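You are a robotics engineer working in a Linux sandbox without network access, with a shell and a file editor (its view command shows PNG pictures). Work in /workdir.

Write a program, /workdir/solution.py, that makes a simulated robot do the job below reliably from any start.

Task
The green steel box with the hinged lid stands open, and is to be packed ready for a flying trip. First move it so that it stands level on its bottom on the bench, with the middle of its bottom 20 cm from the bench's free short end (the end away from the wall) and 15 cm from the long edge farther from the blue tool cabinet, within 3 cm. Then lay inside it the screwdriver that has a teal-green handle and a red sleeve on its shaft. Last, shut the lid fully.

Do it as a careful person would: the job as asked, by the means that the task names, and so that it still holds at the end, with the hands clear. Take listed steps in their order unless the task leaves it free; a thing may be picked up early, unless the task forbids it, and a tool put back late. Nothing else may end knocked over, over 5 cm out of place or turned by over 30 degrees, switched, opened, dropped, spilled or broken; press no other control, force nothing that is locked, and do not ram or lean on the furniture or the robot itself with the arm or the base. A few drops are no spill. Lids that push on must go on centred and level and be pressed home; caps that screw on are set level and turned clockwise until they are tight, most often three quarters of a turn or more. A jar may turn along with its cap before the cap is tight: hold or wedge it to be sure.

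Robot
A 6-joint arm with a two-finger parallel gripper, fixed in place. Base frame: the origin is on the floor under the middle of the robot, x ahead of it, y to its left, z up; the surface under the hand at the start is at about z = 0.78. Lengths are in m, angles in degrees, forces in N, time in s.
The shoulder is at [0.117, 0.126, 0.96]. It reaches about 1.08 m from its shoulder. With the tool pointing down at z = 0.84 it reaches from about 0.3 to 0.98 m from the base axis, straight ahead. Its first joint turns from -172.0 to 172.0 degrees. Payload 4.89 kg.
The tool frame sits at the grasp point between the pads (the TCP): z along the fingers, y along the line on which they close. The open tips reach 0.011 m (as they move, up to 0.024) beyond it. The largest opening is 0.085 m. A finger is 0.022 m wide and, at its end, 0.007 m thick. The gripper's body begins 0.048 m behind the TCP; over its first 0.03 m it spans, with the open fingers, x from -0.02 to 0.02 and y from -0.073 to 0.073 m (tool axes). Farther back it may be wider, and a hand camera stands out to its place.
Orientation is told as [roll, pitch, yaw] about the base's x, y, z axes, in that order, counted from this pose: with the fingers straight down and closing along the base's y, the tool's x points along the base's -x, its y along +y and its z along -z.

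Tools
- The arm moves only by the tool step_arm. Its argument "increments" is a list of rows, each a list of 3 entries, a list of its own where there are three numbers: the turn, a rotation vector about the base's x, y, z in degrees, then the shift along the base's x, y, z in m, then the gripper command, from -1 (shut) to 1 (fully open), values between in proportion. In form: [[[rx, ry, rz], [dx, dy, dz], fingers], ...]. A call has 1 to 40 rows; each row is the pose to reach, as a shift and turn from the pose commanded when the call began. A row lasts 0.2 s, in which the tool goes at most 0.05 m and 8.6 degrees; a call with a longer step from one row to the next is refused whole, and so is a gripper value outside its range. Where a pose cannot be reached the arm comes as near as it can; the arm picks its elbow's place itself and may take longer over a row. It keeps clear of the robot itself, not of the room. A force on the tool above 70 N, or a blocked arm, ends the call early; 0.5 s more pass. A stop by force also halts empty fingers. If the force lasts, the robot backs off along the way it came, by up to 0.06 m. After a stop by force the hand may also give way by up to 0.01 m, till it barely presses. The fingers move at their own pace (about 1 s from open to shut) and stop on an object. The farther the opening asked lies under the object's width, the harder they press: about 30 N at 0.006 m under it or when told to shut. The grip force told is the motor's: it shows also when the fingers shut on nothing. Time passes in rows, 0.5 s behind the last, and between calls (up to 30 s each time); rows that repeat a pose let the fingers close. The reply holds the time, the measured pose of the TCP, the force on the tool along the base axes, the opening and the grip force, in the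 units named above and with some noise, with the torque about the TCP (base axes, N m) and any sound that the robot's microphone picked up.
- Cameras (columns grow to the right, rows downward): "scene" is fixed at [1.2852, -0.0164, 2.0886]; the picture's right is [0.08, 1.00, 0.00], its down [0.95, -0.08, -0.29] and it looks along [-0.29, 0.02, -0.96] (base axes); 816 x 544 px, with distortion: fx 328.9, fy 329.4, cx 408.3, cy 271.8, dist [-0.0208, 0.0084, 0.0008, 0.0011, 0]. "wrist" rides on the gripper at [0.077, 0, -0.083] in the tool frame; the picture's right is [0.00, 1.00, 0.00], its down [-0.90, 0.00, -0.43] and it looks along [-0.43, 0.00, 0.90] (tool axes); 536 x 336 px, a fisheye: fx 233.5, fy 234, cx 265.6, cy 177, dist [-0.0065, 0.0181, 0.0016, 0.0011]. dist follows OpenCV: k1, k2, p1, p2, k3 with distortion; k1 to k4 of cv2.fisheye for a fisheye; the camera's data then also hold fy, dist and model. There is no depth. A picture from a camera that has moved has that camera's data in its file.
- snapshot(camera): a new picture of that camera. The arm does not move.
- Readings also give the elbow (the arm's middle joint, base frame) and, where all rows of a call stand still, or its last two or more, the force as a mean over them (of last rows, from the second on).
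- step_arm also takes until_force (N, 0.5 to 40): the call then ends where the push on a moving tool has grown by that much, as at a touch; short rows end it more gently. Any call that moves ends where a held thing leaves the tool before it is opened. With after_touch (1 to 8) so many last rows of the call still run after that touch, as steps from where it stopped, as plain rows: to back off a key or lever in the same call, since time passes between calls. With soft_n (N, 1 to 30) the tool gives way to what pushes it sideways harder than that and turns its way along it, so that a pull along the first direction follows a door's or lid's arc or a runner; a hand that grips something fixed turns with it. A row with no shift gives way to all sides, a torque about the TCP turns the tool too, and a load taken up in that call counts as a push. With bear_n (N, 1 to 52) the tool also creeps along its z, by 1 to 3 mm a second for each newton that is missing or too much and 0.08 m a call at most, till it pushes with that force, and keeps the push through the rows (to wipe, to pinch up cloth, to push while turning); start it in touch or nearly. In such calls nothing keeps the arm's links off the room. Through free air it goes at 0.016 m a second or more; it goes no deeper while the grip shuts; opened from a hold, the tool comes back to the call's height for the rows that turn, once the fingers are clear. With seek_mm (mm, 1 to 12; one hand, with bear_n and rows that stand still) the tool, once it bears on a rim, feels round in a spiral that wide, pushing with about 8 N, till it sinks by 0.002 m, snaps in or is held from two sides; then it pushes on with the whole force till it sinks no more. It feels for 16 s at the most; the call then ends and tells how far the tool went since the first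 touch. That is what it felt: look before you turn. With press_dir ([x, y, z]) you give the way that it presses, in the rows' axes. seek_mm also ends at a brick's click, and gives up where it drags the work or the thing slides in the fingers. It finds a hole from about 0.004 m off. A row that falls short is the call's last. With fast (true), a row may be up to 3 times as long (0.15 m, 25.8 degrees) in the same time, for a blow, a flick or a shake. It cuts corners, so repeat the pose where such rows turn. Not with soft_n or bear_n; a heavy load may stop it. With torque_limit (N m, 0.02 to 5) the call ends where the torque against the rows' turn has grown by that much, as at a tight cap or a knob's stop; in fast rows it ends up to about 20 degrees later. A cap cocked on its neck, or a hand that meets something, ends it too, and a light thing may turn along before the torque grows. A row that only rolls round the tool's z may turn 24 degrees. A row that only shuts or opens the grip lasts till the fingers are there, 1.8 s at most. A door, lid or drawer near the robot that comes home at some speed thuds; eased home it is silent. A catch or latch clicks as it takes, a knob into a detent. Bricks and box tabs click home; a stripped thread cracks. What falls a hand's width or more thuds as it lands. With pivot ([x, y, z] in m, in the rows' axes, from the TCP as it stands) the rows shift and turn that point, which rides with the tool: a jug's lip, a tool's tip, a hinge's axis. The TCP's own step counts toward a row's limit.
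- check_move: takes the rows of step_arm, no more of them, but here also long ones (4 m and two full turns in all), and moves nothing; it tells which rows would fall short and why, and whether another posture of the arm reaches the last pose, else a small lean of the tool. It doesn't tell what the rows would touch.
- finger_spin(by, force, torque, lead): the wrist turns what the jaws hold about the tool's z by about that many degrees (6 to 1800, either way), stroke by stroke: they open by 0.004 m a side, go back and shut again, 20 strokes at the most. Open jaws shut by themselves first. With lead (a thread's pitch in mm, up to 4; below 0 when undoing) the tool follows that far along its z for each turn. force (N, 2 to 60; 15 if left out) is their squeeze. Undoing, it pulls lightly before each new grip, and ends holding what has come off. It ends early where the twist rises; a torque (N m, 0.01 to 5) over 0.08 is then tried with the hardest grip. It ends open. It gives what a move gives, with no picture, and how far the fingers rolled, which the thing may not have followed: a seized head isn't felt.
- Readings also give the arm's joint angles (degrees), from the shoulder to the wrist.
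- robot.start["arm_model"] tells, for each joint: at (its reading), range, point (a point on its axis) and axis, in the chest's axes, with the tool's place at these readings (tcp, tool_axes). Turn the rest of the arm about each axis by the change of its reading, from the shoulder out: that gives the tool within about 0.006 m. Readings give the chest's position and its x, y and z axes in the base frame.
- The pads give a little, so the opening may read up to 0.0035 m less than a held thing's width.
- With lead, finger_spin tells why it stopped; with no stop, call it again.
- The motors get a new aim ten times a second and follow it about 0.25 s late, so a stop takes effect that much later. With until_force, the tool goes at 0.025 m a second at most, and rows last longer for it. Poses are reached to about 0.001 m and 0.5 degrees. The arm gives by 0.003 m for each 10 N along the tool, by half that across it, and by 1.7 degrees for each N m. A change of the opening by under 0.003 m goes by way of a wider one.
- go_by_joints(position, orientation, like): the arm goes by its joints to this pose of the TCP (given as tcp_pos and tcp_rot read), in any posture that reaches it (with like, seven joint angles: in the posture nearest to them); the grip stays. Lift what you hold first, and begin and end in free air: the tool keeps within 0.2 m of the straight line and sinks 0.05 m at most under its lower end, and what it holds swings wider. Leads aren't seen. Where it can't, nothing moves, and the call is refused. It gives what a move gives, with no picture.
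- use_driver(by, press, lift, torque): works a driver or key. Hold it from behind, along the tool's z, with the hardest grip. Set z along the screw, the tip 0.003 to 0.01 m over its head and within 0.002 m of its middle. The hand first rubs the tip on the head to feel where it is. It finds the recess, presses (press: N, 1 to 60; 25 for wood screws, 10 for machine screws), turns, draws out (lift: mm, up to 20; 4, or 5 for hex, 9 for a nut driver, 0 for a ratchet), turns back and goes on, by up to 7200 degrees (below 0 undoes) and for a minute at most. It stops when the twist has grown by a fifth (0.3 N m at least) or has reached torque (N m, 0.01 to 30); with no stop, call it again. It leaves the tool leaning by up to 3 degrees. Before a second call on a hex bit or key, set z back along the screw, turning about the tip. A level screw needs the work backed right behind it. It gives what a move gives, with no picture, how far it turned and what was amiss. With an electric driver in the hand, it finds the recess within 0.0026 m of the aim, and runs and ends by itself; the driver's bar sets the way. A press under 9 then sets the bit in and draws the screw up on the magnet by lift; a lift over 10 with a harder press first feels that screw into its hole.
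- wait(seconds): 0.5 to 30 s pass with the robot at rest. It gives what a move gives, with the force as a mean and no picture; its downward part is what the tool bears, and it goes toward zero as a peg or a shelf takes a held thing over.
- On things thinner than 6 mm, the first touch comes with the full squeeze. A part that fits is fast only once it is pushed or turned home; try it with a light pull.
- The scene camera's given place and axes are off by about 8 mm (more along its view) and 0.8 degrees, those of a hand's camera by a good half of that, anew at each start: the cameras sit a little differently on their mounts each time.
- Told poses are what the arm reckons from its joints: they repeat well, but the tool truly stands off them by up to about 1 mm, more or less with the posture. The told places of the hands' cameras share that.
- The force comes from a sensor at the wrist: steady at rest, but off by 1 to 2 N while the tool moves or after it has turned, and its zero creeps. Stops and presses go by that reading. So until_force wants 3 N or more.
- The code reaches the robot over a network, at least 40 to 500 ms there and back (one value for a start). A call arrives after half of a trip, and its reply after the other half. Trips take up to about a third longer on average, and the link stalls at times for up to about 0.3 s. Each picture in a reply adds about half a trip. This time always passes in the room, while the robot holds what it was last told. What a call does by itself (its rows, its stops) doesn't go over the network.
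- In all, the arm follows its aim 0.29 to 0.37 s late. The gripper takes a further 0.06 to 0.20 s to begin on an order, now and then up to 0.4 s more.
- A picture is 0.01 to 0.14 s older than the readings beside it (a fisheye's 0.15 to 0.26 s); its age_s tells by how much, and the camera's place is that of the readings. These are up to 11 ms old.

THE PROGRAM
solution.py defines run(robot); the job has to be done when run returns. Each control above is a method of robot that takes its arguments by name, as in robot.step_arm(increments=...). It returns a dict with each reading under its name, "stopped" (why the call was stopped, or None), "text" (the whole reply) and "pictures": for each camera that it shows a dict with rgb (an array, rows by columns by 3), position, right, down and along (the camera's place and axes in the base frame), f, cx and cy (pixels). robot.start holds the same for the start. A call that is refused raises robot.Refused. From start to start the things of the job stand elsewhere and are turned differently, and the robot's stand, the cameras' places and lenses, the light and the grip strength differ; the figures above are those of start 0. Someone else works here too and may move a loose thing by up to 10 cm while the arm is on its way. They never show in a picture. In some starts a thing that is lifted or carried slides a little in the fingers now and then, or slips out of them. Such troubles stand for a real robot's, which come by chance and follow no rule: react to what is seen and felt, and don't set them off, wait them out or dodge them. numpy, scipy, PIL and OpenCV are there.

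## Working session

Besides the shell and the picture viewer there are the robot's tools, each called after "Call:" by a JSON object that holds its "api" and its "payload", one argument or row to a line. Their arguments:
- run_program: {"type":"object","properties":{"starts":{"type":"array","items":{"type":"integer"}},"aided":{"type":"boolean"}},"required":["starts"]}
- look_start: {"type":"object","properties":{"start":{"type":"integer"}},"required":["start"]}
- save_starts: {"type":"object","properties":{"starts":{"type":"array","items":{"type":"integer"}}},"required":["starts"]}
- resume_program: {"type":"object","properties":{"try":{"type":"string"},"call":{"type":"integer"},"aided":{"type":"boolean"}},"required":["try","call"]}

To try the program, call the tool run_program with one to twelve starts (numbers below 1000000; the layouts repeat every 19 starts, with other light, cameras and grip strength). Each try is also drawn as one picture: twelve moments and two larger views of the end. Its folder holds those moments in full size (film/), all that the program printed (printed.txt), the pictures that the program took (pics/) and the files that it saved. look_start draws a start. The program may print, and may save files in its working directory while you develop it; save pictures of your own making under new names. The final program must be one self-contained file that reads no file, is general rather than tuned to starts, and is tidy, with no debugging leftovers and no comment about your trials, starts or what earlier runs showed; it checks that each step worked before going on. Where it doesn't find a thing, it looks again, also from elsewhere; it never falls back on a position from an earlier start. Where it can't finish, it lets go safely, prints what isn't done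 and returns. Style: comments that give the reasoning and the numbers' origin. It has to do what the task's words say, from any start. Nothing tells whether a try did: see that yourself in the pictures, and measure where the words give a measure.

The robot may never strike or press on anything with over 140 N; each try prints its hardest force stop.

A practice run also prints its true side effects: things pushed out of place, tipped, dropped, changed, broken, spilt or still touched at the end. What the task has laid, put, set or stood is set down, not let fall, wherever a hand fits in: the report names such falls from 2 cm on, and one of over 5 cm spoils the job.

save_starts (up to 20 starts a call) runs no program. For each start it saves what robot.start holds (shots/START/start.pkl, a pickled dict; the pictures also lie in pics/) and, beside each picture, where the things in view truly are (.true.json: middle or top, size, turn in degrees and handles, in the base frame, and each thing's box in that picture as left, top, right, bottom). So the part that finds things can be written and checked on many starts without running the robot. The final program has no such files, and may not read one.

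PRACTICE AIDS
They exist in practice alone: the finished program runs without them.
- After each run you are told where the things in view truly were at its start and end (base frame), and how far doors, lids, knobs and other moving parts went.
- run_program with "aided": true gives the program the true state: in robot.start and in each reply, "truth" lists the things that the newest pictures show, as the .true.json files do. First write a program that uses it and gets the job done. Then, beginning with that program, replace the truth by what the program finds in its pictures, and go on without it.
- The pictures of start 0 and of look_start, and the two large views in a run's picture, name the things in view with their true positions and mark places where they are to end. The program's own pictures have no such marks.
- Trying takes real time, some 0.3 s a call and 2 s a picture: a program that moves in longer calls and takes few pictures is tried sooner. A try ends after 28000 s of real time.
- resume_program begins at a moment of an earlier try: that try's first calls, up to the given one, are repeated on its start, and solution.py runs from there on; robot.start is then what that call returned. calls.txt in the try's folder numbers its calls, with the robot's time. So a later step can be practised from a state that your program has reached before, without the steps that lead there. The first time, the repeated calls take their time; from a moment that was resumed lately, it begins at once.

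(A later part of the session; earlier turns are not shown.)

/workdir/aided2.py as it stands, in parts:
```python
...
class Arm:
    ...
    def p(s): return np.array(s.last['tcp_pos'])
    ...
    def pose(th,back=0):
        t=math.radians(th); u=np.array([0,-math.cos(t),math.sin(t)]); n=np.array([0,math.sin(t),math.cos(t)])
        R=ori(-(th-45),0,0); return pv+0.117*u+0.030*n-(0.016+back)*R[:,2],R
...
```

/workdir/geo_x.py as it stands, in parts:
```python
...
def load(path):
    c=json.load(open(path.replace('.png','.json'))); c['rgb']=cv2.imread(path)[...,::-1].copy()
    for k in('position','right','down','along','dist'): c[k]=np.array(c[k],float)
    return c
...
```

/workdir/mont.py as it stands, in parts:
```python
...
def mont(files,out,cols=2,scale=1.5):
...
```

View /workdir/pics/m.png

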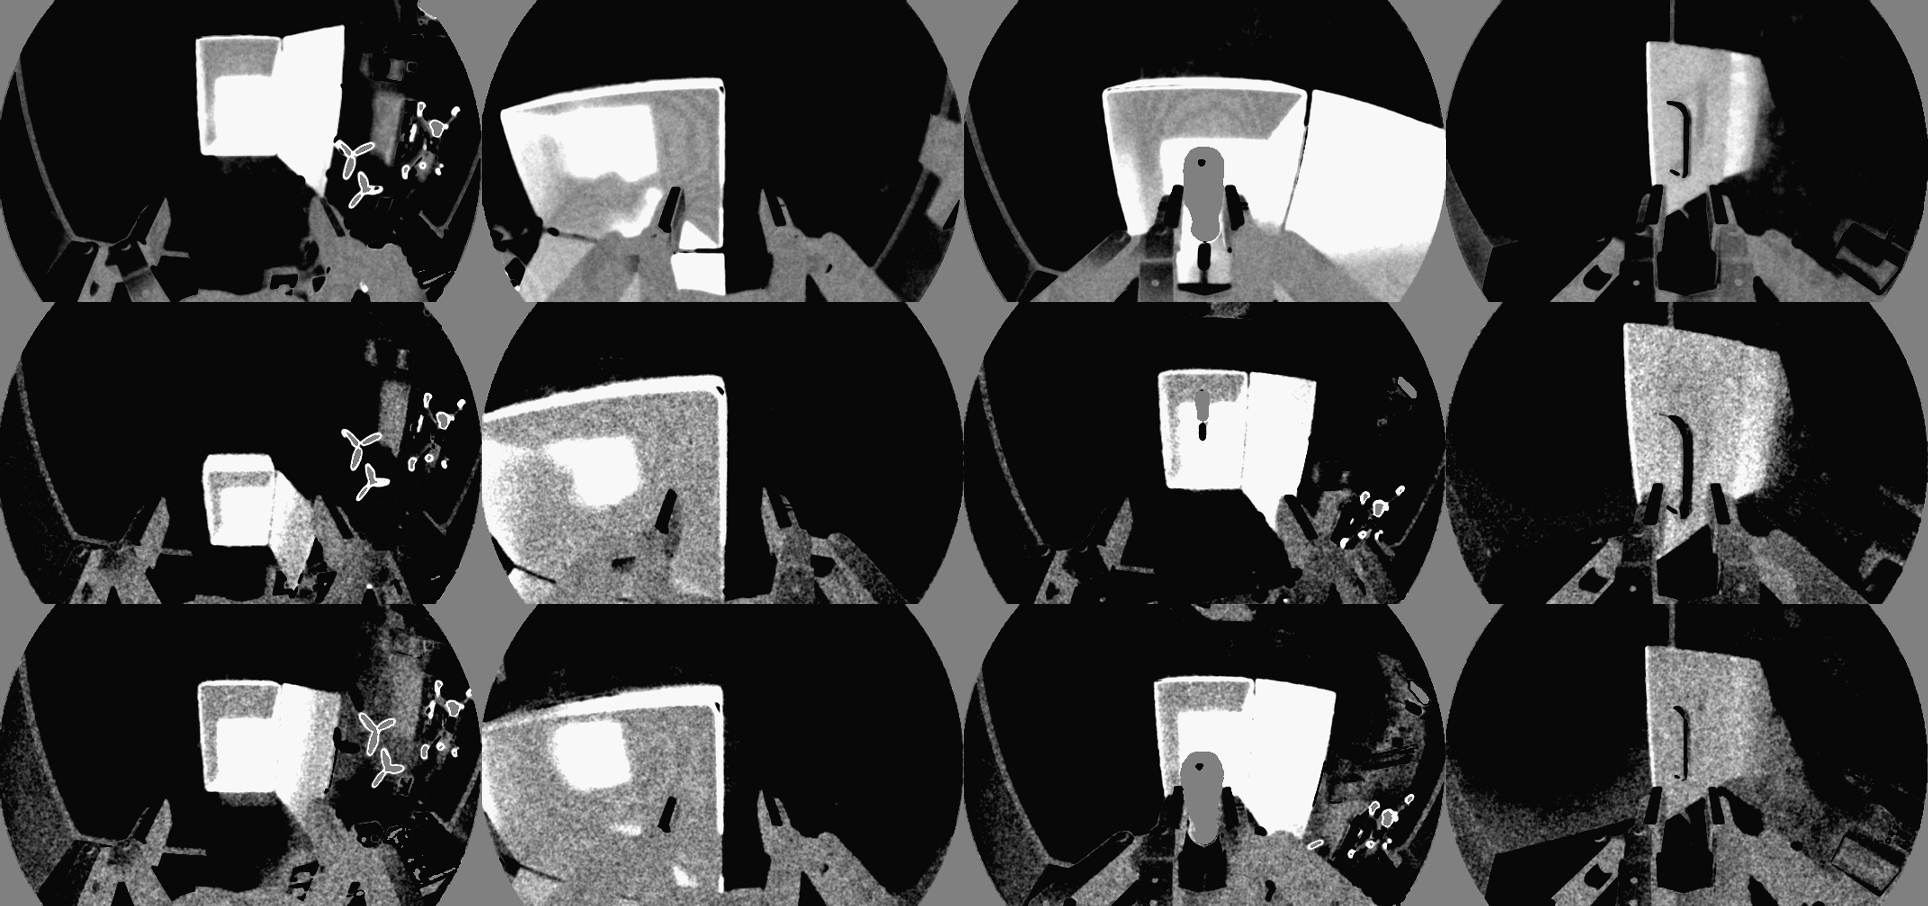

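```bash
cd /workdir && cat > see.py <<'E'
import math
from collections import namedtuple

import cv2
import numpy as np
from scipy.optimize import least_squares, minimize
from scipy.spatial.transform import Rotation

BENCH_Z = 0.78
BOX_HALF = np.array([0.105, 0.070])
BOX_HEIGHT = 0.075
HINGE = np.array([0.0, 0.0715, 0.076])
LID_LENGTH = 0.143
LID_THICK = 0.003
AXIS_Z = BENCH_Z + 0.011
SLEEVE_AT = 0.015
HANDLE_AT = -0.040

def vec(x, y, z): return np.array([x, y, z], float)
def heading(yaw): return vec(math.cos(math.radians(yaw)), math.sin(math.radians(yaw)), 0)
def turned(axis, angle): return Rotation.from_euler(axis, angle, degrees=True).as_matrix()
def wrap(a, period=360): return (a + period / 2) % period - period / 2
def tool_axes(rot): return turned('xyz', rot) @ np.diag([-1., 1, -1])

def hits_block(origin, rays, low, high):
    """rays 3 x n"""
    with np.errstate(divide='ignore', invalid='ignore'):
        a = (low - origin).astype(np.float32)[:, None] / rays
        b = (high - origin).astype(np.float32)[:, None] / rays
    return np.maximum(a, b).min(0) > np.maximum(np.minimum(a, b).max(0), 0)

class View:
    def __init__(self, picture, readings, mount=np.zeros(6), gain=np.ones(3)):
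        self.picture, self.readings = picture, readings
        self.gain = gain
        told = Rotation.from_matrix(np.array([picture[k] for k in ('right', 'down', 'along')]).T).as_matrix()
        self.origin = picture['position'] + told @ mount[:3]
        self.axes = told @ Rotation.from_rotvec(mount[3:]).as_matrix()
        self.focal = np.array([picture['f'], picture['fy']])
        self.centre = np.array([picture['cx'], picture['cy']])
    def bend(self, t):
        k = self.picture['dist']
        return t * (1 + k[0] * t**2 + k[1] * t**4 + k[2] * t**6 + k[3] * t**8)
    def project(self, P):
        c = (P - self.origin) @ self.axes
        r = np.maximum(np.hypot(c[..., 0], c[..., 1]), 1e-9)
        return self.centre + self.focal * c[..., :2] * (self.bend(np.arctan2(r, c[..., 2])) / r)[..., None]
    def rays(self, uv):
        q = (uv - self.centre) / self.focal
        r = np.maximum(np.linalg.norm(q, axis=-1), 1e-9)
        table = np.linspace(0, 1.5, 300)
        t = np.interp(r, self.bend(table), table)
        return np.concatenate([q * (np.sin(t) / r)[..., None], np.cos(t)[..., None]], -1) @ self.axes.T
    def at_height(self, uv, z):
        d = self.rays(uv)
        return self.origin + d * ((z - self.origin[2]) / d[..., 2])[..., None]
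    def prep(self):
        rgb = self.picture['rgb']
        self.rgb = rgb.astype(np.float32) * self.gain.astype(np.float32)
        h, w = rgb.shape[:2]
        self.uv = np.stack(np.meshgrid(np.arange(w), np.arange(h)), -1).astype(float)
        self.all_rays = self.rays(self.uv).astype(np.float32)
        R = tool_axes(self.readings['tcp_rot'])
        o = (self.origin - self.readings['tcp_pos']) @ R
        d = (self.all_rays.reshape(-1, 3) @ R).T.copy()
        d[1] = abs(d[1])
        o[1] = 0
        half = self.readings['opening'] / 2
        tip = 0.026 - 0.013 * (half / 0.0425) ** 2
        hand = hits_block(o, d, vec(-.013, half - .002, -.05), vec(.013, half + .012, tip))
        hand |= hits_block(o, d, vec(-.014, half - .002, -.05), vec(.014, half + .024, tip - .022))
        hand |= hits_block(o, d, vec(-.020, half - .008, -.09), vec(.020, half + .042, tip - .045))
        hand |= hits_block(o, d, vec(-.022, -.01, -.09), vec(.022, .08, -.045))
        lens = cv2.erode((cv2.blur(rgb.max(2), (3, 3)) > 14).astype(np.uint8), np.ones((7, 7), np.uint8)) > 0
        self.clear = lens & ~hand.reshape(h, w)
        return self
    def sample(self, image, points, border=0):
        uv = self.project(points).astype(np.float32)
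        return cv2.remap(image, uv[..., 0], uv[..., 1], cv2.INTER_LINEAR, borderValue=border)

def grid(centre, half, res, yaw=0):
    a, b = (np.arange(-h, h, res) for h in half)
    return centre + a[:, None, None] * heading(yaw) + b[None, :, None] * heading(yaw + 90)

def match_features(views, centre):
    res = 0.0012
    G = grid(centre, (0.36, 0.48), res)
    sift = cv2.SIFT_create(contrastThreshold=0.008)
    found = []
    for v in views:
        grey = v.sample(cv2.cvtColor(v.picture['rgb'], cv2.COLOR_RGB2GRAY), G)
        usable = cv2.erode(v.sample(v.clear.astype(np.uint8), G), np.ones((15, 15), np.uint8))
        keys = list({k.pt: k for k in sift.detect(grey, usable)}.values())
        for k in keys: k.angle = 0
        keys, desc = sift.compute(grey, keys)
        P = G[0, 0] + res * np.array([(k.pt[1], k.pt[0], 0) for k in keys])
        found.append((P, v.project(P), desc))
    pairs = []
    for i, (pi, ui, di) in enumerate(found):
        for j, (pj, uj, dj) in enumerate(found[:i]):
            near = (np.linalg.norm(pi[:, None] - pj, axis=-1) < 0.035).astype(np.uint8)
            good = [m[0] for m in cv2.BFMatcher().knnMatch(di, dj, 2, mask=near) if len(m) == 2 and m[0].distance < 0.7 * m[1].distance]
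            pairs.append((i, j, ui[[m.queryIdx for m in good]], uj[[m.trainIdx for m in good]]))
    return pairs

def calibrate(views, centre, full=False):
    pairs = match_features(views, centre)
    def misfit(mount):
        V = [View(v.picture, v.readings, mount) for v in views]
        across, along = [], []
        for i, j, a, b in pairs:
            gap = V[i].at_height(a, BENCH_Z) - V[j].at_height(b, BENCH_Z)
            base = (V[i].origin - V[j].origin)
            pa = V[i].at_height(a, BENCH_Z)
            e = (V[i].origin - pa) / (V[i].origin[2] - BENCH_Z) - (V[j].origin - pa) / (V[j].origin[2] - BENCH_Z)
            e /= np.linalg.norm(e, axis=1)[:, None]
            along.append((gap * e).sum(1)); across.append(np.cross(gap, e)[:, 2])
        return np.concatenate(across), np.concatenate(along)
    mount = np.zeros(6)
    for sigma in (0.003, 0.0007):
        f = lambda m: np.r_[np.concatenate(misfit(m)) / sigma, m[:3] / 0.005, m[3:] / 0.008]
        s = least_squares(f, mount, loss='cauchy', x_scale=0.005); mount = s.x
    if full: return mount, misfit(mount), np.sqrt(np.diag(np.linalg.inv(s.jac.T @ s.jac)))
    return mount

def white_gain(pictures):
    px = np.concatenate([p['rgb'][295:330, c:c + 50].reshape(-1, 3) for p in pictures for c in (95, 390)])
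    m = px.mean(0)
    return m[1] / m

def teal_red(rgb):
    r, g, b = np.moveaxis(rgb, -1, 0)
    teal = (g - r > 0.22 * g) & (g - r > 14) & (b - r > 0.55 * (g - r)) & (b - r < 1.12 * (g - r))
    red = (r - g > 0.27 * r) & (r - g > 18) & (g - b < 0.35 * (r - g))
    return teal, red

def find_driver(view, centre, half, res):
    G = grid(vec(centre[0], centre[1], AXIS_Z), (half, half), res)
    teal, red = (m & (view.sample(view.clear.astype(np.uint8), G) > 0) for m in teal_red(view.sample(cv2.GaussianBlur(view.rgb, (0, 0), 0.6), G)))
    def blobs(mask, low, high):
        mask = cv2.morphologyEx(mask.astype(np.uint8), cv2.MORPH_CLOSE, np.ones((3, 3), np.uint8))
        n, lab, st, _ = cv2.connectedComponentsWithStats(mask)
        return [G[lab == i] for i in range(1, n) if low < st[i, 4] * res**2 < high]
    best = None
    for h in blobs(teal, 3e-4, 25e-4):
        for s in blobs(red, 0.3e-4, 4e-4):
            d = s.mean(0) - h.mean(0); L = np.linalg.norm(d)
            if not 0.03 < L < 0.07: continue
            d /= L; n = np.cross(vec(0, 0, 1), d)
            if (h @ n).std() > 0.009 or (s @ n).std() > 0.004: continue
            if best is None or len(h) > best[0]:
                best = (len(h), s.mean(0) - SLEEVE_AT * d, math.degrees(math.atan2(d[1], d[0])), L, len(h) * res**2, len(s) * res**2, (s @ d).std() * 12**.5, (h @ d).std() * 12**.5)
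    return best
E
cat > t1.py <<'E'
from see import *; from lg import *
import time
np.set_printoptions(suppress=True,linewidth=200)
M={}
for r in ['009_start0','009_start1','009_start3','009_start23','009_start24','009_start25']:
    Ls=L(r); g=white_gain([l['pic'] for l in Ls[:3]]); V=[View(l['pic'],l['read'],gain=g).prep() for l in Ls[:3]]
    t=time.time(); m,(ac,al),sd=calibrate(V,vec(.65,.2,BENCH_Z),True); M[r]=(m,g)
    print(r,(m*1000).round(1),(sd*1000).round(1),np.median(abs(ac)).round(5),np.median(abs(al)).round(5),len(ac),round(time.time()-t,1))
    for l in Ls:
        if l['tag'] in('survey','sdtop','presd','atsd','sdslid2'):
            T=th(l,'teal screwdriver')
            if not T: continue
            o=[]
            for mm in(np.zeros(6),m):
                v=View(l['pic'],l['read'],mm,g).prep(); f=find_driver(v,T['centre'],0.12,0.0006)
                o.append(None if f is None else np.r_[((f[1]-T['centre'])@turned('z',T['yaw']))[:2]*1000,f[2]-T['yaw']].round(1))
            print('   ',l['tag'],o[0],o[1],f and np.array([f[3]*1e3,f[4]*1e4,f[5]*1e4,f[6]*1e3,f[7]*1e3]).round(1))
pickle.dump(M,open('mounts.pkl','wb'))
E
python3 t1.py
```

```text
009_start0 [ 0.8 -0.9 -3.6  0.4  7.6  0.9] [0.2 0.2 0.2 0.5 0.5 0.5] 0.00081 0.001 978 1.6
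    survey [-5.6  1.1  0.1] [-0.7 -0.4  0.3] [56.2 14.5  2.3 24.5 60.3]
    survey [-5.7 -4.7 -0.1] [ 0.3 -0.4  0.1] [55.7 14.5  1.6 20.1 60.5]
    survey [ 2.2 -5.3 -0.8] [ 1.5 -0.4 -0.6] [55.3 16.9  2.4 21.3 64.4]
    sdtop [ 1.3 -1.4 -0.4] [-0.6  1.1 -0.3] [55.8 14.2  2.3 26.1 60.5]
    presd [ 2.1 -0.3 -0.3] [ 0.4  1.6 -0.3] [56.7 13.3  2.1 26.9 60.6]
    atsd [ 1.9  0.3 -0.1] [0.6 1.9 0. ] [50.6 10.3  1.9 27.2 48.1]
    sdslid2 [ 1.9 -0.5 -0.4] [-0.   1.8 -0.2] [56.  13.2  2.1 26.2 60.1]
    sdtop [ 1.1 -1.2 -0.7] [ 0.1  1.6 -0.5] [56.  13.6  1.7 23.3 60.9]
    presd [ 0.9 -0.1 -0.5] [ 1.   2.  -0.3] [55.4 13.4  1.9 26.  63.6]
    atsd [ 0.4 -0.1 -0.7] [ 0.9  1.7 -0.6] [54.1 13.6  1.8 24.  67.4]
009_start1 [-0.3  0.5 -6.4  6.5  3.5 -4.1] [0.3 0.2 0.2 0.4 0.6 0.5] 0.00063 0.00089 756 0.9
    survey [-5.  -3.3 -0.9] [ 0.2  0.9 -0.5] [55.6 16.3  3.3 25.7 60.6]
    survey [-1.1 -6.9 -1.1] [ 1.   1.3 -0.8] [55.7 17.6  2.8 21.5 62.8]
    survey None None None
    sdtop [ 2.6  0.3 -0.3] [-0.3  0.5 -0. ] [55.9 14.5  2.5 25.8 60.4]
    presd [ 1.7  0.4 -0.1] [-0.   0.5  0.2] [56.4 13.6  2.4 27.6 60.6]
    atsd [0.9 0.5 0. ] [0.2 0.6 0.3] [51.2 10.6  2.1 27.7 48.6]
    sdslid2 [ 1.8  0.1 -0.6] [-0.6  0.3 -0.3] [56.6 14.1  2.3 26.2 60.2]
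    sdtop [ 1.4 -0.6 -0.7] [ 0.3  0.1 -0.4] [56.8 14.5  2.2 25.  61.9]
    presd [ 0.7  0.2 -0.4] [ 2.1  0.8 -0.1] [57.1 14.3  2.2 26.3 64.9]
    atsd [-1.3  0.3 -0.5] [-1.9  0.9 -0. ] [52.3 14.4  1.4 17.4 68.3]
    sdtop [ 2.5 -0.2 -0.5] [ 1.3  0.5 -0.2] [57.  14.5  2.1 24.5 61.9]
    presd [-0.4  0.5 -0.1] [1.  1.1 0.1] [55.7 14.4  2.1 24.2 65. ]
    atsd [-2.6  0.3 -0.2] [-2.6  0.9  0.2] [51.2 14.4  1.5 17.2 68.5]
009_start3 [ 0.5  2.5  0.8 -1.5 -3.7  5.1] [0.2 0.2 0.2 0.4 0.5 0.4] 0.00099 0.00109 1255 1.8
    survey [ 0.8  1.2 -0.2] [-1.6 -1.  -0.6] [55.5 15.5  2.7 25.  60.6]
    survey [-1.4  3.6 -0.4] [-0.1 -0.9 -0.8] [56.4 16.6  2.6 22.8 63. ]
    survey [-4.8  0.4 -1.3] [ 0.2 -0.9 -1.6] [55.3 19.2  3.1 22.6 66.1]
    sdtop [-4.5 -0.2 -0.2] [-1.6 -0.1 -0.5] [55.8 14.2  2.4 25.6 60.6]
    presd [-3.7  0.2  0.2] [-0.7  0.4 -0.1] [54.2 12.3  2.2 27.1 55.2]
    atsd [-3.1  0.3  0.3] [-0.3  0.6 -0.1] [47.4  8.8  2.  27.4 41.2]
    sdslid2 [-4.3 -0.2  0.2] [-1.3 -0.  -0.2] [56.6 13.9  2.3 26.6 60.4]
    sdtop [-4.  -0.   0.2] [-0.7 -0.5 -0.2] [56.2 14.2  2.  25.3 61.5]
    presd [-3.2 -0.1  0.1] [ 0.1 -0.4 -0.2] [55.9 13.9  2.1 26.7 64.1]
    atsd [-3.  -0.2  0. ] [-0.8 -0.5 -0.3] [54.  14.1  1.9 23.7 67.2]
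    sdtop [-4.9 -0.5 -0. ] [-1.7 -0.9 -0.4] [55.8 14.   2.1 24.9 61.3]
    presd [-3.3 -0.3  0.1] [-0.2 -0.7 -0.3] [55.7 13.8  2.1 27.  64.1]
    atsd [-2.8 -0.1  0.2] [-0.4 -0.4 -0.2] [55.  14.   1.9 24.9 67. ]
009_start23 [ 0.5  2.4  2.4 -5.3 -2.7  5.8] [0.2 0.2 0.2 0.4 0.5 0.5] 0.00104 0.00109 1090 1.8
    survey None None None
    survey [ 0.   5.1 -0.5] [ 1.7 -2.3 -0.8] [54.1 16.2  1.7 17.9 61.8]
    survey [-4.6 -2.  -1.7] [ 3.2 -2.5 -1.9] [53.3 18.4  2.6 19.7 64.3]
    sdtop [-4.1  0.2  0.3] [ 0.2  0.6 -0.1] [56.1 14.6  2.4 26.6 61.2]
    presd [-3.3  0.5  0. ] [ 0.5  0.9 -0.3] [53.5 11.9  2.  26.8 53.6]
    atsd [-2.1  0.5  0.2] [ 1.4  0.9 -0.2] [47.2  8.7  1.9 27.2 40.9]
    sdslid2 [-4.5  0.7  0.7] [-0.4  1.1  0.3] [56.2 13.8  2.1 26.3 60.6]
    sdtop [-4.1  0.7  0.5] [0.1 0.5 0.1] [55.7 13.9  1.8 24.6 60.8]
    presd [-1.5  0.9  0.4] [2.  0.7 0.1] [56.1 13.4  2.  26.4 63.5]
    atsd [-1.7  1.3  0.6] [-0.5  1.2  0.3] [51.9 13.3  1.7 23.2 65.5]
009_start24 [ 2.3  0.9 -7.   2.9 -8.   2.7] [0.2 0.2 0.2 0.3 0.4 0.4] 0.00086 0.00101 1317 1.8
    survey [-4.5 -4.1 -0.7] [ 0.3 -1.  -1.1] [56.8 14.8  2.7 26.  59.5]
    survey [-1.1 -4.4 -0.2] [ 1.2 -0.8 -0.7] [55.8 14.8  3.2 26.5 61. ]
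    survey None None None
    sdtop [ 1.8 -0.2  0.3] [-0.1  0.5 -0.1] [55.6 13.8  2.6 27.5 60. ]
    presd [ 1.  -0.8  0.1] [ 0.1  0.4 -0.2] [56.5 12.9  2.1 27.2 59.8]
    atsd [ 0.5 -0.9  0.2] [ 0.6  0.5 -0.1] [51.1 10.2  2.  27.4 48.7]
    sdslid2 [ 1.7 -0.2 -0.2] [ 0.3  0.6 -0.6] [56.9 13.3  2.2 26.6 59.5]
    sdtop [-0.3  0.1 -0.2] [ 0.   0.2 -0.6] [55.8 14.   2.6 27.5 61.4]
    presd [-1.7 -0.2 -0.1] [ 1.3  0.5 -0.4] [56.1 13.9  2.2 27.9 63.6]
    atsd [-4.1 -0.5  0. ] [-4.1  0.4 -0.4] [50.6 13.5  1.3 16.9 66.6]
    sdtop [ 0.4 -0.5  0. ] [ 0.8 -0.4 -0.3] [56.4 14.2  2.4 27.  61.7]
    presd [-2.  -0.9  0.2] [ 1.1 -0.2 -0.2] [56.2 13.8  2.2 27.9 63.8]
    atsd [-3.3 -1.   0.3] [-3.9 -0.1 -0. ] [50.6 13.6  1.2 16.2 66.6]
009_start25 [ 5.9 -0.1  8.4  2.8  2.6 -0.3] [0.2 0.1 0.1 0.3 0.4 0.3] 0.00054 0.0006 1399 1.1
    survey [-1.   7.2 -0.5] [-1.3 -0.6 -0.3] [55.3 15.9  2.9 26.  61.2]
    survey [-3.1  1.7 -0.8] [ 0.2 -0.1 -0.7] [55.3 16.9  2.7 23.1 62.6]
    survey None None None
    sdtop [-1.4 -6.7 -0.4] [ 0.4 -0.1 -0.3] [56.3 14.4  2.4 26.3 60.6]
    presd [-0.9 -6.3  0. ] [0.2 0.2 0.1] [53.1 11.7  2.2 26.8 52.9]
    atsd [ 0.5 -6.2  0.1] [0.7 0.3 0.2] [46.4  8.3  2.  27.2 39.4]
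    sdslid2 [-1.  -6.2 -0.5] [ 0.7  0.3 -0.4] [56.8 13.9  2.2 26.6 60.2]
    sdtop [ 2.7 -6.6 -0.7] [ 1.2  0.2 -0.7] [56.3 14.5  2.1 25.2 62. ]
    presd [ 6.2 -6.  -0.3] [ 1.8  0.6 -0.2] [55.9 14.3  2.3 27.5 64.5]
    atsd [ 6.1 -6.1 -0.8] [ 2.2  0.4 -0.4] [55.6 14.1  2.1 26.3 68.2]
```

```bash
cd /workdir && cat >> see.py <<'E'

def box_evidence(view):
    r, g, b = np.moveaxis(cv2.GaussianBlur(view.rgb, (0, 0), 0.8), -1, 0)
    e = np.clip(np.minimum(g - r, g - b - 0.22 * (g - 50)) / 5, -1, 1)
    e[(g > 1.45 * r) | ~view.clear] = 0
    return e

def lid_axes(angle):
    c, s = math.cos(math.radians(angle)), math.sin(math.radians(angle))
    return np.array([[1, 0, 0], [0, -c, s], [0, s, c]]).T

def box_outline(origin, rays, pose):
    R = turned('z', pose[2])
    o = (origin - vec(pose[0], pose[1], BENCH_Z)) @ R
    d = R.T.astype(np.float32) @ rays
    A = lid_axes(pose[3])
    body = hits_block(o, d, vec(*-BOX_HALF, 0), vec(*BOX_HALF, BOX_HEIGHT))
    return body | hits_block((o - HINGE) @ A, A.T.astype(np.float32) @ d, vec(-BOX_HALF[0], 0, 0), vec(BOX_HALF[0], LID_LENGTH, LID_THICK))

class BoxFit:
    def __init__(self, views, stride):
        self.data = []
        for v in views:
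            e = box_evidence(v)
            e = cv2.blur(e, (stride, stride))[::stride, ::stride]
            keep = v.clear[::stride, ::stride]
            self.data.append((v.origin, v.all_rays[::stride, ::stride][keep].T.copy(), e[keep]))
    def cost(self, pose):
        return -sum(e @ box_outline(o, d, pose) for o, d, e in self.data)
    def refine(self, pose, size):
        simplex = pose + np.r_[np.zeros((1, 4)), np.diag([1, 1, 400, 400]) * size]
        return minimize(self.cost, pose, method='Nelder-Mead', options=dict(initial_simplex=simplex, xatol=0.1, fatol=2, maxfev=200)).x
    def quality(self, pose):
        inside = np.concatenate([box_outline(o, d, pose) for o, d, e in self.data]); e = np.concatenate([e for o, d, e in self.data])
        return inside.sum(), (e[inside] < -0.8).mean().round(3), (((e > 0.8) & ~inside).sum() / max(1, (e > 0.8).sum())).round(3), (e[inside] > 0.5).mean().round(2)
E
cat > t2.py <<'E'
from see import *; from lg import *
import time
np.set_printoptions(suppress=True,linewidth=200)
M=pickle.load(open('mounts.pkl','rb')); rng=np.random.default_rng(0); ims=[]
for r in M:
    Ls=L(r); m,g=M[r]; print(r)
    for l in Ls:
        if l['tag'] in('boxtop','prehook','prewall','prewall2','wall','sdoverbox','sdoverbox2','sdin2','prehandle','prehandle2','end'):
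            T=th(l,'steel battery box'); li=th(l,'battery box lid')
            if not T or not li: continue
            true=np.array([*T['centre'][:2],T['yaw'],abs(li['now'])])
            t=time.time(); v=View(l['pic'],l['read'],m,g).prep()
            p=BoxFit([v],5).refine(true+rng.normal(0,1,4)*[.01,.01,3,3],0.015); f=BoxFit([v],2); p=f.refine(p,0.003)
            print('   %-11s'%l['tag'],((p-true)*[1000,1000,1,1]).round(1),*f.quality(p),round(time.time()-t,1))
            if r=='009_start24':
                im=bgr(l); mk=box_outline(v.origin,v.all_rays.reshape(-1,3).T,p).reshape(336,536).astype(np.uint8)
                cv2.drawContours(im,cv2.findContours(mk,cv2.RETR_LIST,1)[0],-1,(255,0,255)); cv2.drawContours(im,cv2.findContours(v.clear.astype(np.uint8),cv2.RETR_LIST,1)[0],-1,(0,255,255)); ims.append(lab(im,l['tag']))
mont(ims[:12],'pics/m.png',4,0.9)
E
python3 t2.py
```

```text
009_start0
   boxtop      [ 0.   0.  -0.3  0.4] 5741 0.002 0.023 0.83 0.1
   prewall     [-2.4  0.7 -0.1  8.5] 6553 0.001 0.0 0.72 0.1
   prewall2    [-2.5  1.3  0.1  1.3] 8923 0.002 0.0 0.47 0.1
   wall        [-2.6  3.8  0.5 -7.7] 10119 0.005 0.002 0.45 0.1
   boxtop      [1.3 0.  0.3 0.6] 5778 0.0 0.017 0.85 0.1
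   sdoverbox   [-0.1 -0.2  0.2  0.5] 6435 0.001 0.017 0.76 0.1
   sdoverbox2  [0.  1.5 0.1 3.3] 13317 0.008 0.0 0.65 0.1
   sdin2       [-0.   0.1 -0.   0.3] 5342 0.005 0.015 0.83 0.1
   prehandle   [ 1.7 -1.9 -0.3  1.5] 4620 0.03 0.001 0.78 0.1
   prehandle2  [ 1.  -0.2 -0.5  1.3] 6994 0.033 0.0 0.5 0.1
   end         [0.5 0.2 0.1 0.9] 3404 0.014 0.011 0.96 0.1
009_start1
   boxtop      [ 2.  -0.8  0.9  1.7] 5676 0.003 0.039 0.82 0.1
   prewall     [-0.8  2.4  0.2  8.7] 6210 0.0 0.002 0.75 0.1
   prewall2    [-0.1  1.7  0.1  5.4] 8500 0.004 0.001 0.53 0.1
   wall        [-0.8  2.3  0.4  4.6] 10060 0.002 0.003 0.45 0.1
   boxtop      [1.6 1.3 0.7 0.7] 5671 0.001 0.019 0.86 0.1
   sdoverbox   [0.8 1.9 1.4 1.2] 6234 0.002 0.017 0.76 0.1
   sdoverbox2  [0.1 2.9 0.7 4.2] 12897 0.007 0.003 0.68 0.1
   sdin2       [-0.1  1.3  0.4  1. ] 5207 0.005 0.02 0.84 0.1
   prehandle   [ 1.5 -1.7 -0.   1.6] 4539 0.026 0.0 0.45 0.1
   prehandle2  [ 0.9  0.2 -0.1  1.5] 6776 0.036 0.0 0.25 0.1
   end         [0.7 1.6 0.3 3.3] 3389 0.013 0.014 0.95 0.1
009_start3
   boxtop      [ 2.1 -1.9  0.4  1.1] 2741 0.001 0.087 0.8 0.1
   prehook     [ 2.9 -0.7 -0.6  2.8] 12092 0.004 0.036 0.42 0.0
   boxtop      [ 1.6 -1.1  0.3  0.2] 4165 0.001 0.069 0.72 0.0
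   prewall     [-1.6 -0.9 -0.7  4.3] 6678 0.002 0.0 0.63 0.0
   prewall2    [-0.9  0.7 -0.2  5.4] 10118 0.002 0.0 0.62 0.1
   boxtop      [ 0.5 -1.2 -0.1  0.1] 5285 0.002 0.051 0.75 0.0
   prewall     [-1.4 -0.8 -0.1  2.8] 6627 0.001 0.0 0.7 0.0
   prewall2    [-1.6 -0.2 -0.3 11.3] 9225 0.004 0.0 0.54 0.0
   wall        [-1.3  0.5  0.   3.3] 10436 0.001 0.0 0.43 0.0
   boxtop      [ 1.1 -0.4  0.1  0.2] 5916 0.001 0.015 0.85 0.0
   sdoverbox   [-0.  -0.1  0.1 -0.1] 6483 0.002 0.012 0.74 0.0
   sdoverbox2  [ 0.2  1.1  0.2 11.1] 13569 0.008 0.0 0.66 0.0
   sdin2       [ 2.  -0.5  0.7  0.2] 5411 0.007 0.016 0.84 0.1
   prehandle   [ 1.  -3.5  0.   1.6] 4778 0.035 0.0 0.58 0.0
   prehandle2  [ 1.1 -2.8  0.2  1.8] 7192 0.04 0.0 0.39 0.0
   end         [ 0.1 -0.7 -0.3  1.2] 3498 0.011 0.013 0.95 0.0
009_start23
   boxtop      [ 1.5  1.3 -0.2  0.2] 4898 0.0 0.05 0.65 0.0
   prewall     [-1.3  0.9 -0.3 -0.3] 6585 0.002 0.003 0.66 0.1
   prewall2    [-1.7  0.4 -0.5  5.2] 9171 0.002 0.0 0.41 0.1
   wall        [-1.7  1.3  0.1 14.8] 10561 0.003 0.0 0.29 0.1
   boxtop      [ 1.8  0.7 -0.4  0.9] 5969 0.001 0.011 0.8 0.1
   sdoverbox   [ 0.3  0.9 -0.8  0.6] 6535 0.001 0.016 0.65 0.1
   sdoverbox2  [-0.   2.  -0.3 -2.1] 13729 0.009 0.001 0.44 0.1
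   sdin2       [ 1.5  0.9 -0.1  0.8] 5525 0.005 0.013 0.76 0.1
   prehandle   [ 2.5 -1.2  0.7  1.8] 4820 0.031 0.001 0.76 0.1
   prehandle2  [-0.1  1.2 -1.1  1.3] 7434 0.04 0.0 0.59 0.1
   end         [ 0.8  1.9 -0.5  4.2] 3572 0.017 0.014 0.95 0.1
009_start24
   boxtop      [ 1.6  0.5  0.1 -0.2] 4572 0.001 0.055 0.71 0.1
   prewall     [-0.4  0.8 -0.2  3.2] 6250 0.001 0.004 0.7 0.1
   prewall2    [-0.9  1.4  0.1  1.8] 8306 0.001 0.0 0.48 0.1
   wall        [-1.   3.2  0.9  6. ] 9524 0.002 0.0 0.35 0.1
   boxtop      [ 3.8  1.7  0.9 -0.1] 5576 0.0 0.018 0.83 0.1
   sdoverbox   [ 0.8  1.   0.2 -0.2] 6106 0.003 0.015 0.75 0.1
   sdoverbox2  [1.2 2.2 0.5 3.2] 12704 0.004 0.0 0.68 0.1
   sdin2       [0.6 0.7 0.3 0.8] 5195 0.005 0.016 0.81 0.1
   prehandle   [ 1.6 -3.1 -0.8  1.7] 4483 0.016 0.0 0.08 0.1
   prehandle2  [ 2.4 -2.9  0.2  2.1] 6680 0.022 0.0 0.06 0.1
   end         [  2.5   1.   -0.5 -18.2] 3224 0.009 0.024 0.98 0.1
009_start25
   boxtop      [ 3.1 -0.1  0.2  0.7] 4542 0.001 0.061 0.83 0.1
   prewall     [ 1.   0.1  0.2 14.1] 7022 0.001 0.002 0.78 0.1
   prewall2    [-0.1  1.   0.2  2.6] 9602 0.003 0.0 0.57 0.1
   wall        [-0.6  0.9  0.5 10.6] 10482 0.002 0.0 0.5 0.1
   boxtop      [ 3.8 -1.4  1.3  1.3] 6229 0.006 0.013 0.86 0.1
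   sdoverbox   [3.6 1.9 2.2 0.4] 6863 0.009 0.024 0.78 0.0
   sdoverbox2  [1.4 2.2 0.9 4.3] 14782 0.013 0.0 0.69 0.1
   sdin2       [ 4.1 -1.4  2.3  2.1] 5814 0.012 0.02 0.84 0.1
   prehandle   [-0.7 -2.2 -1.1  1.6] 5120 0.034 0.0 0.53 0.1
   prehandle2  [ 0.3 -1.9 -0.8  1.7] 8084 0.05 0.0 0.48 0.0
   end         [ 2.7 -0.1  0.  -1.1] 3591 0.017 0.015 0.96 0.0
```

View /workdir/pics/m.png

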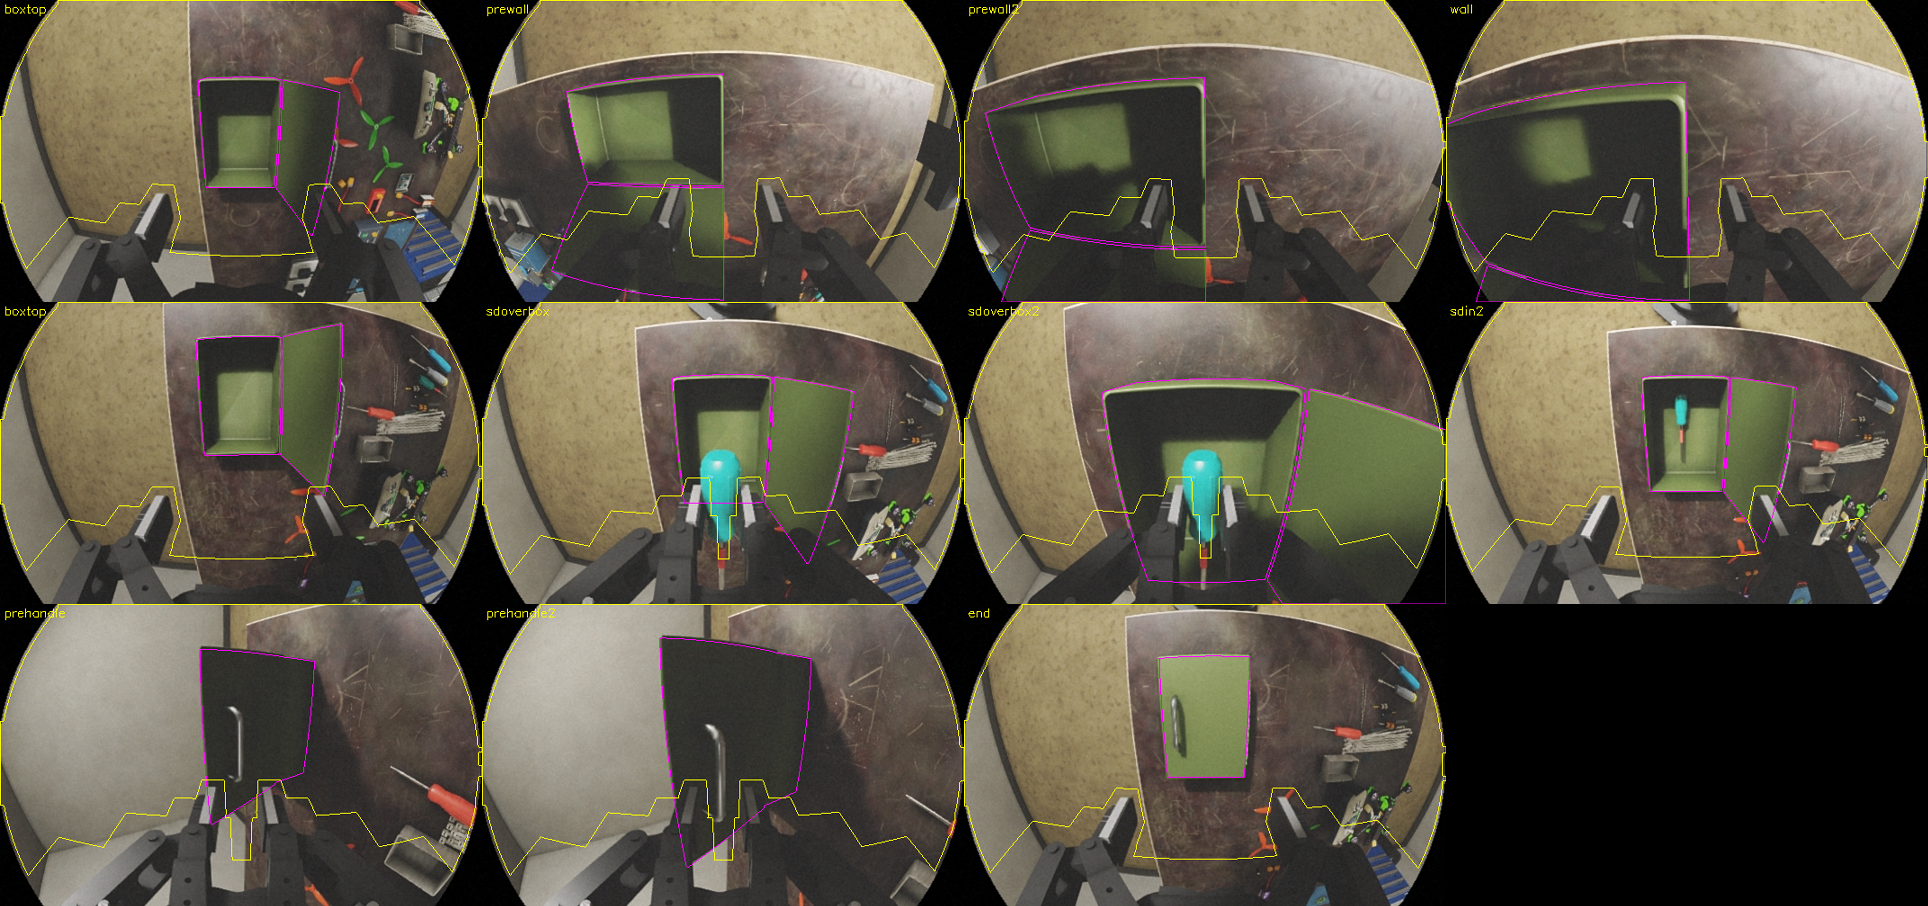

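```bash
cd /workdir && cat > t3.py <<'E'
import see
from see import *; from lg import *
np.set_printoptions(suppress=True,linewidth=200)
M=pickle.load(open('mounts.pkl','rb')); ims=[]
def outl(origin,rays,pose,q):
    R=turned('z',pose[2]); o=(origin-vec(pose[0],pose[1],BENCH_Z))@R; d=R.T.astype(np.float32)@rays; A=lid_axes(pose[3])
    return hits_block(o,d,vec(-q[0],-q[1],0),vec(q[0],q[1],.075))|hits_block((o-HINGE)@A,A.T.astype(np.float32)@d,vec(-q[2],-0.002,q[4]),vec(q[2],q[3],q[5]))
for r in M:
    Ls=L(r); m,g=M[r]; D=[]
    for l in Ls:
        if l['tag'] in('boxtop','prewall','prewall2','sdoverbox','sdoverbox2','sdin2','prehandle','prehandle2','end','arc'):
            T=th(l,'steel battery box'); li=th(l,'battery box lid')
            if not T or not li: continue
            true=np.array([*T['centre'][:2],T['yaw'],abs(li['now'])]); v=View(l['pic'],l['read'],m,g).prep()
            D.append((BoxFit([v],2).data[0],true))
            if r=='009_start25' and l['tag'] in('boxtop','sdin2'):
                im=bgr(l); mk=box_outline(v.origin,v.all_rays.reshape(-1,3).T,true).reshape(336,536).astype(np.uint8)
                e=cv2.cvtColor((box_evidence(v)*120+128).astype(np.uint8),cv2.COLOR_GRAY2BGR)
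                for i in(im,e): cv2.drawContours(i,cv2.findContours(mk,cv2.RETR_LIST,1)[0],-1,(255,0,255)); ims.append(i[:280,150:450])
    f=lambda q:-sum(e@outl(o,d,p,q) for (o,d,e),p in D)
    q0=np.array([.105,.07,.105,.143,0,.003]); s=minimize(f,q0,method='Nelder-Mead',options=dict(initial_simplex=q0+np.r_[np.zeros((1,6)),np.eye(6)*.002],maxfev=300))
    print(r,(s.x*1000).round(1))
mont(ims[0::2]+ims[1::2],'pics/m.png',3,1.8)
E
python3 t3.py
```

```text
009_start0 [105.4  69.2 105.4 141.7   1.    4.5]
009_start1 [105.1  69.1 105.2 140.6  -1.6   6.1]
009_start3 [104.7  70.4 105.3 142.2   0.9   2.2]
009_start23 [106.1  69.6 104.4 140.3  -0.7   7.7]
009_start24 [104.7  68.9 104.3 140.3  -2.    6. ]
009_start25 [103.7  69.7 104.6 142.1   1.2   3.5]
```

View /workdir/pics/m.png

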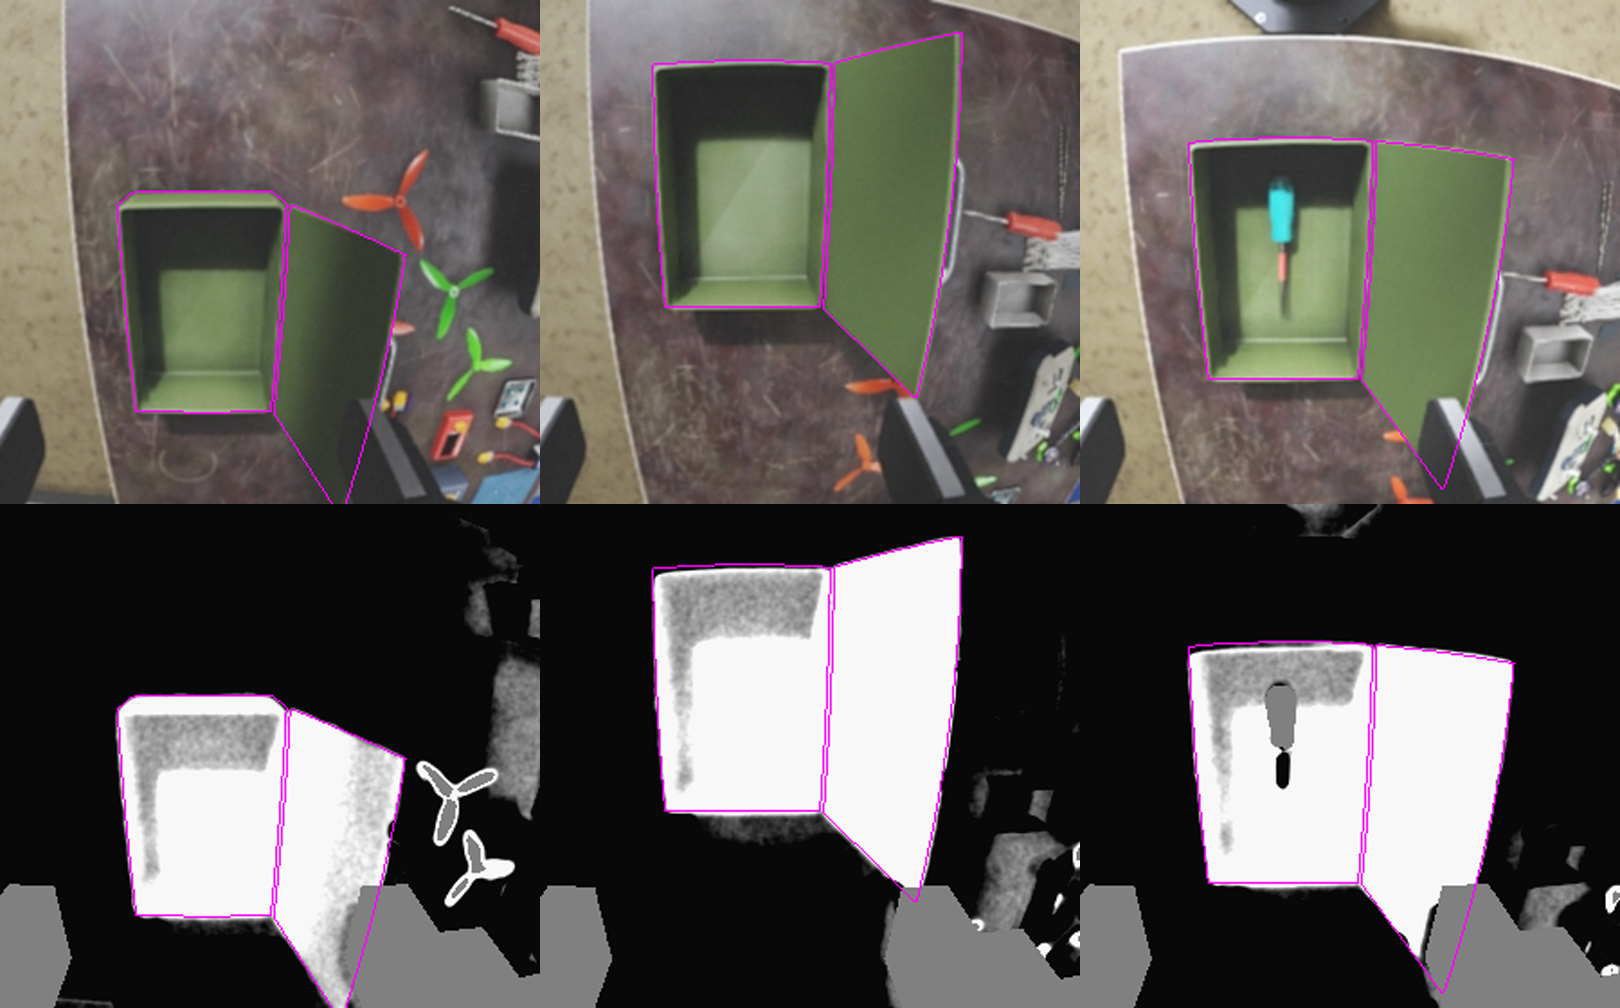

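```bash
cd /workdir && python3 - <<'E'
import re
s=open('see.py').read()
a=s.index("        hand = hits_block(o, d, vec(-.013"); b=s.index("        lens =")
s=s[:a]+"""        hand = hits_block(o, d, vec(-.013, half - .002, -.05), vec(.013, half + .010, tip))
        hand |= hits_block(o, d, vec(-.013, half - .002, -.05), vec(.013, half + .018, tip - .015))
        hand |= hits_block(o, d, vec(-.018, 0.3 * half, -.09), vec(.018, 0.4 * half + .035, tip - .048))
        hand |= hits_block(o, d, vec(-.020, -.01, -.09), vec(.020, .075, -.055))
"""+s[b:]
s=s.replace("g - b - 0.22 * (g - 50)","g - b - 0.13 * (g - 45)").replace("LID_LENGTH = 0.143","LID_LENGTH = 0.1415").replace("LID_THICK = 0.003","LID_THICK = 0.004")
open('see.py','w').write(s)
E
cat > t4.py <<'E'
from see import *; from lg import *
M=pickle.load(open('mounts.pkl','rb')); ims=[]
for r in('009_start25','009_start1'):
  Ls=L(r); m,g=M[r]
  for tag in('survey','prewall','presd','prehandle','carried','sdhigh'):
    l=[l for l in Ls if l['tag']==tag][0]; v=View(l['pic'],l['read'],m,g).prep(); im=(255*(bgr(l)/255)**0.6).astype(np.uint8)
    cv2.drawContours(im,cv2.findContours(v.clear.astype(np.uint8),cv2.RETR_LIST,1)[0],-1,(0,255,255)); ims.append(im[170:])
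mont(ims,'pics/m.png',3,1.2)
E
python3 t4.py; python3 t2.py | grep -E "start|boxtop|sdin2|prehandle" | tail -22; python3 t4.py
```

```text
   boxtop      [ 1.  -0.4 -0.1  0.3] 5905 0.001 0.018 0.85 0.0
   sdin2       [ 0.7 -0.6  0.3  0.4] 5431 0.006 0.019 0.84 0.1
   prehandle   [ 1.7 -5.2  0.7  1.2] 4755 0.029 0.0 0.59 0.1
   prehandle2  [ 1.  -2.7  0.2  0.6] 7217 0.035 0.0 0.39 0.0
009_start23
   boxtop      [ 1.5  1.3 -0.2  0.9] 4919 0.002 0.059 0.65 0.1
   boxtop      [ 1.3 -1.7 -0.1  2.9] 6068 0.003 0.019 0.79 0.1
   sdin2       [ 1.4  1.  -0.3  0.9] 5518 0.005 0.018 0.77 0.1
   prehandle   [ 1.8  0.1  0.4 -0. ] 4895 0.028 0.001 0.75 0.1
   prehandle2  [-1.   3.6 -1.8 -0.7] 7546 0.036 0.001 0.59 0.1
009_start24
   boxtop      [ 1.9  1.2 -0.  -0.4] 4555 0.001 0.056 0.71 0.1
   boxtop      [1.8 1.6 0.5 0.1] 5592 0.0 0.021 0.83 0.1
   sdin2       [2.1 0.1 1.3 1.5] 5176 0.007 0.025 0.81 0.1
   prehandle   [ 2.6 -4.9  0.4  1.1] 4473 0.011 0.0 0.08 0.1
   prehandle2  [ 3.1 -4.   0.9  1.1] 6684 0.014 0.0 0.06 0.1
009_start25
   boxtop      [ 2.7 -0.3 -0.   1. ] 4549 0.001 0.07 0.83 0.0
   boxtop      [3.6 0.9 1.  0.5] 6170 0.0 0.02 0.87 0.1
   sdin2       [0.8 0.9 0.6 0.6] 5783 0.005 0.028 0.85 0.1
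   prehandle   [ 2.1 -3.6  0.8  0.7] 5138 0.031 0.0 0.54 0.1
   prehandle2  [ 1.2 -2.8  0.3  0.4] 8105 0.043 0.0 0.48 0.1
```

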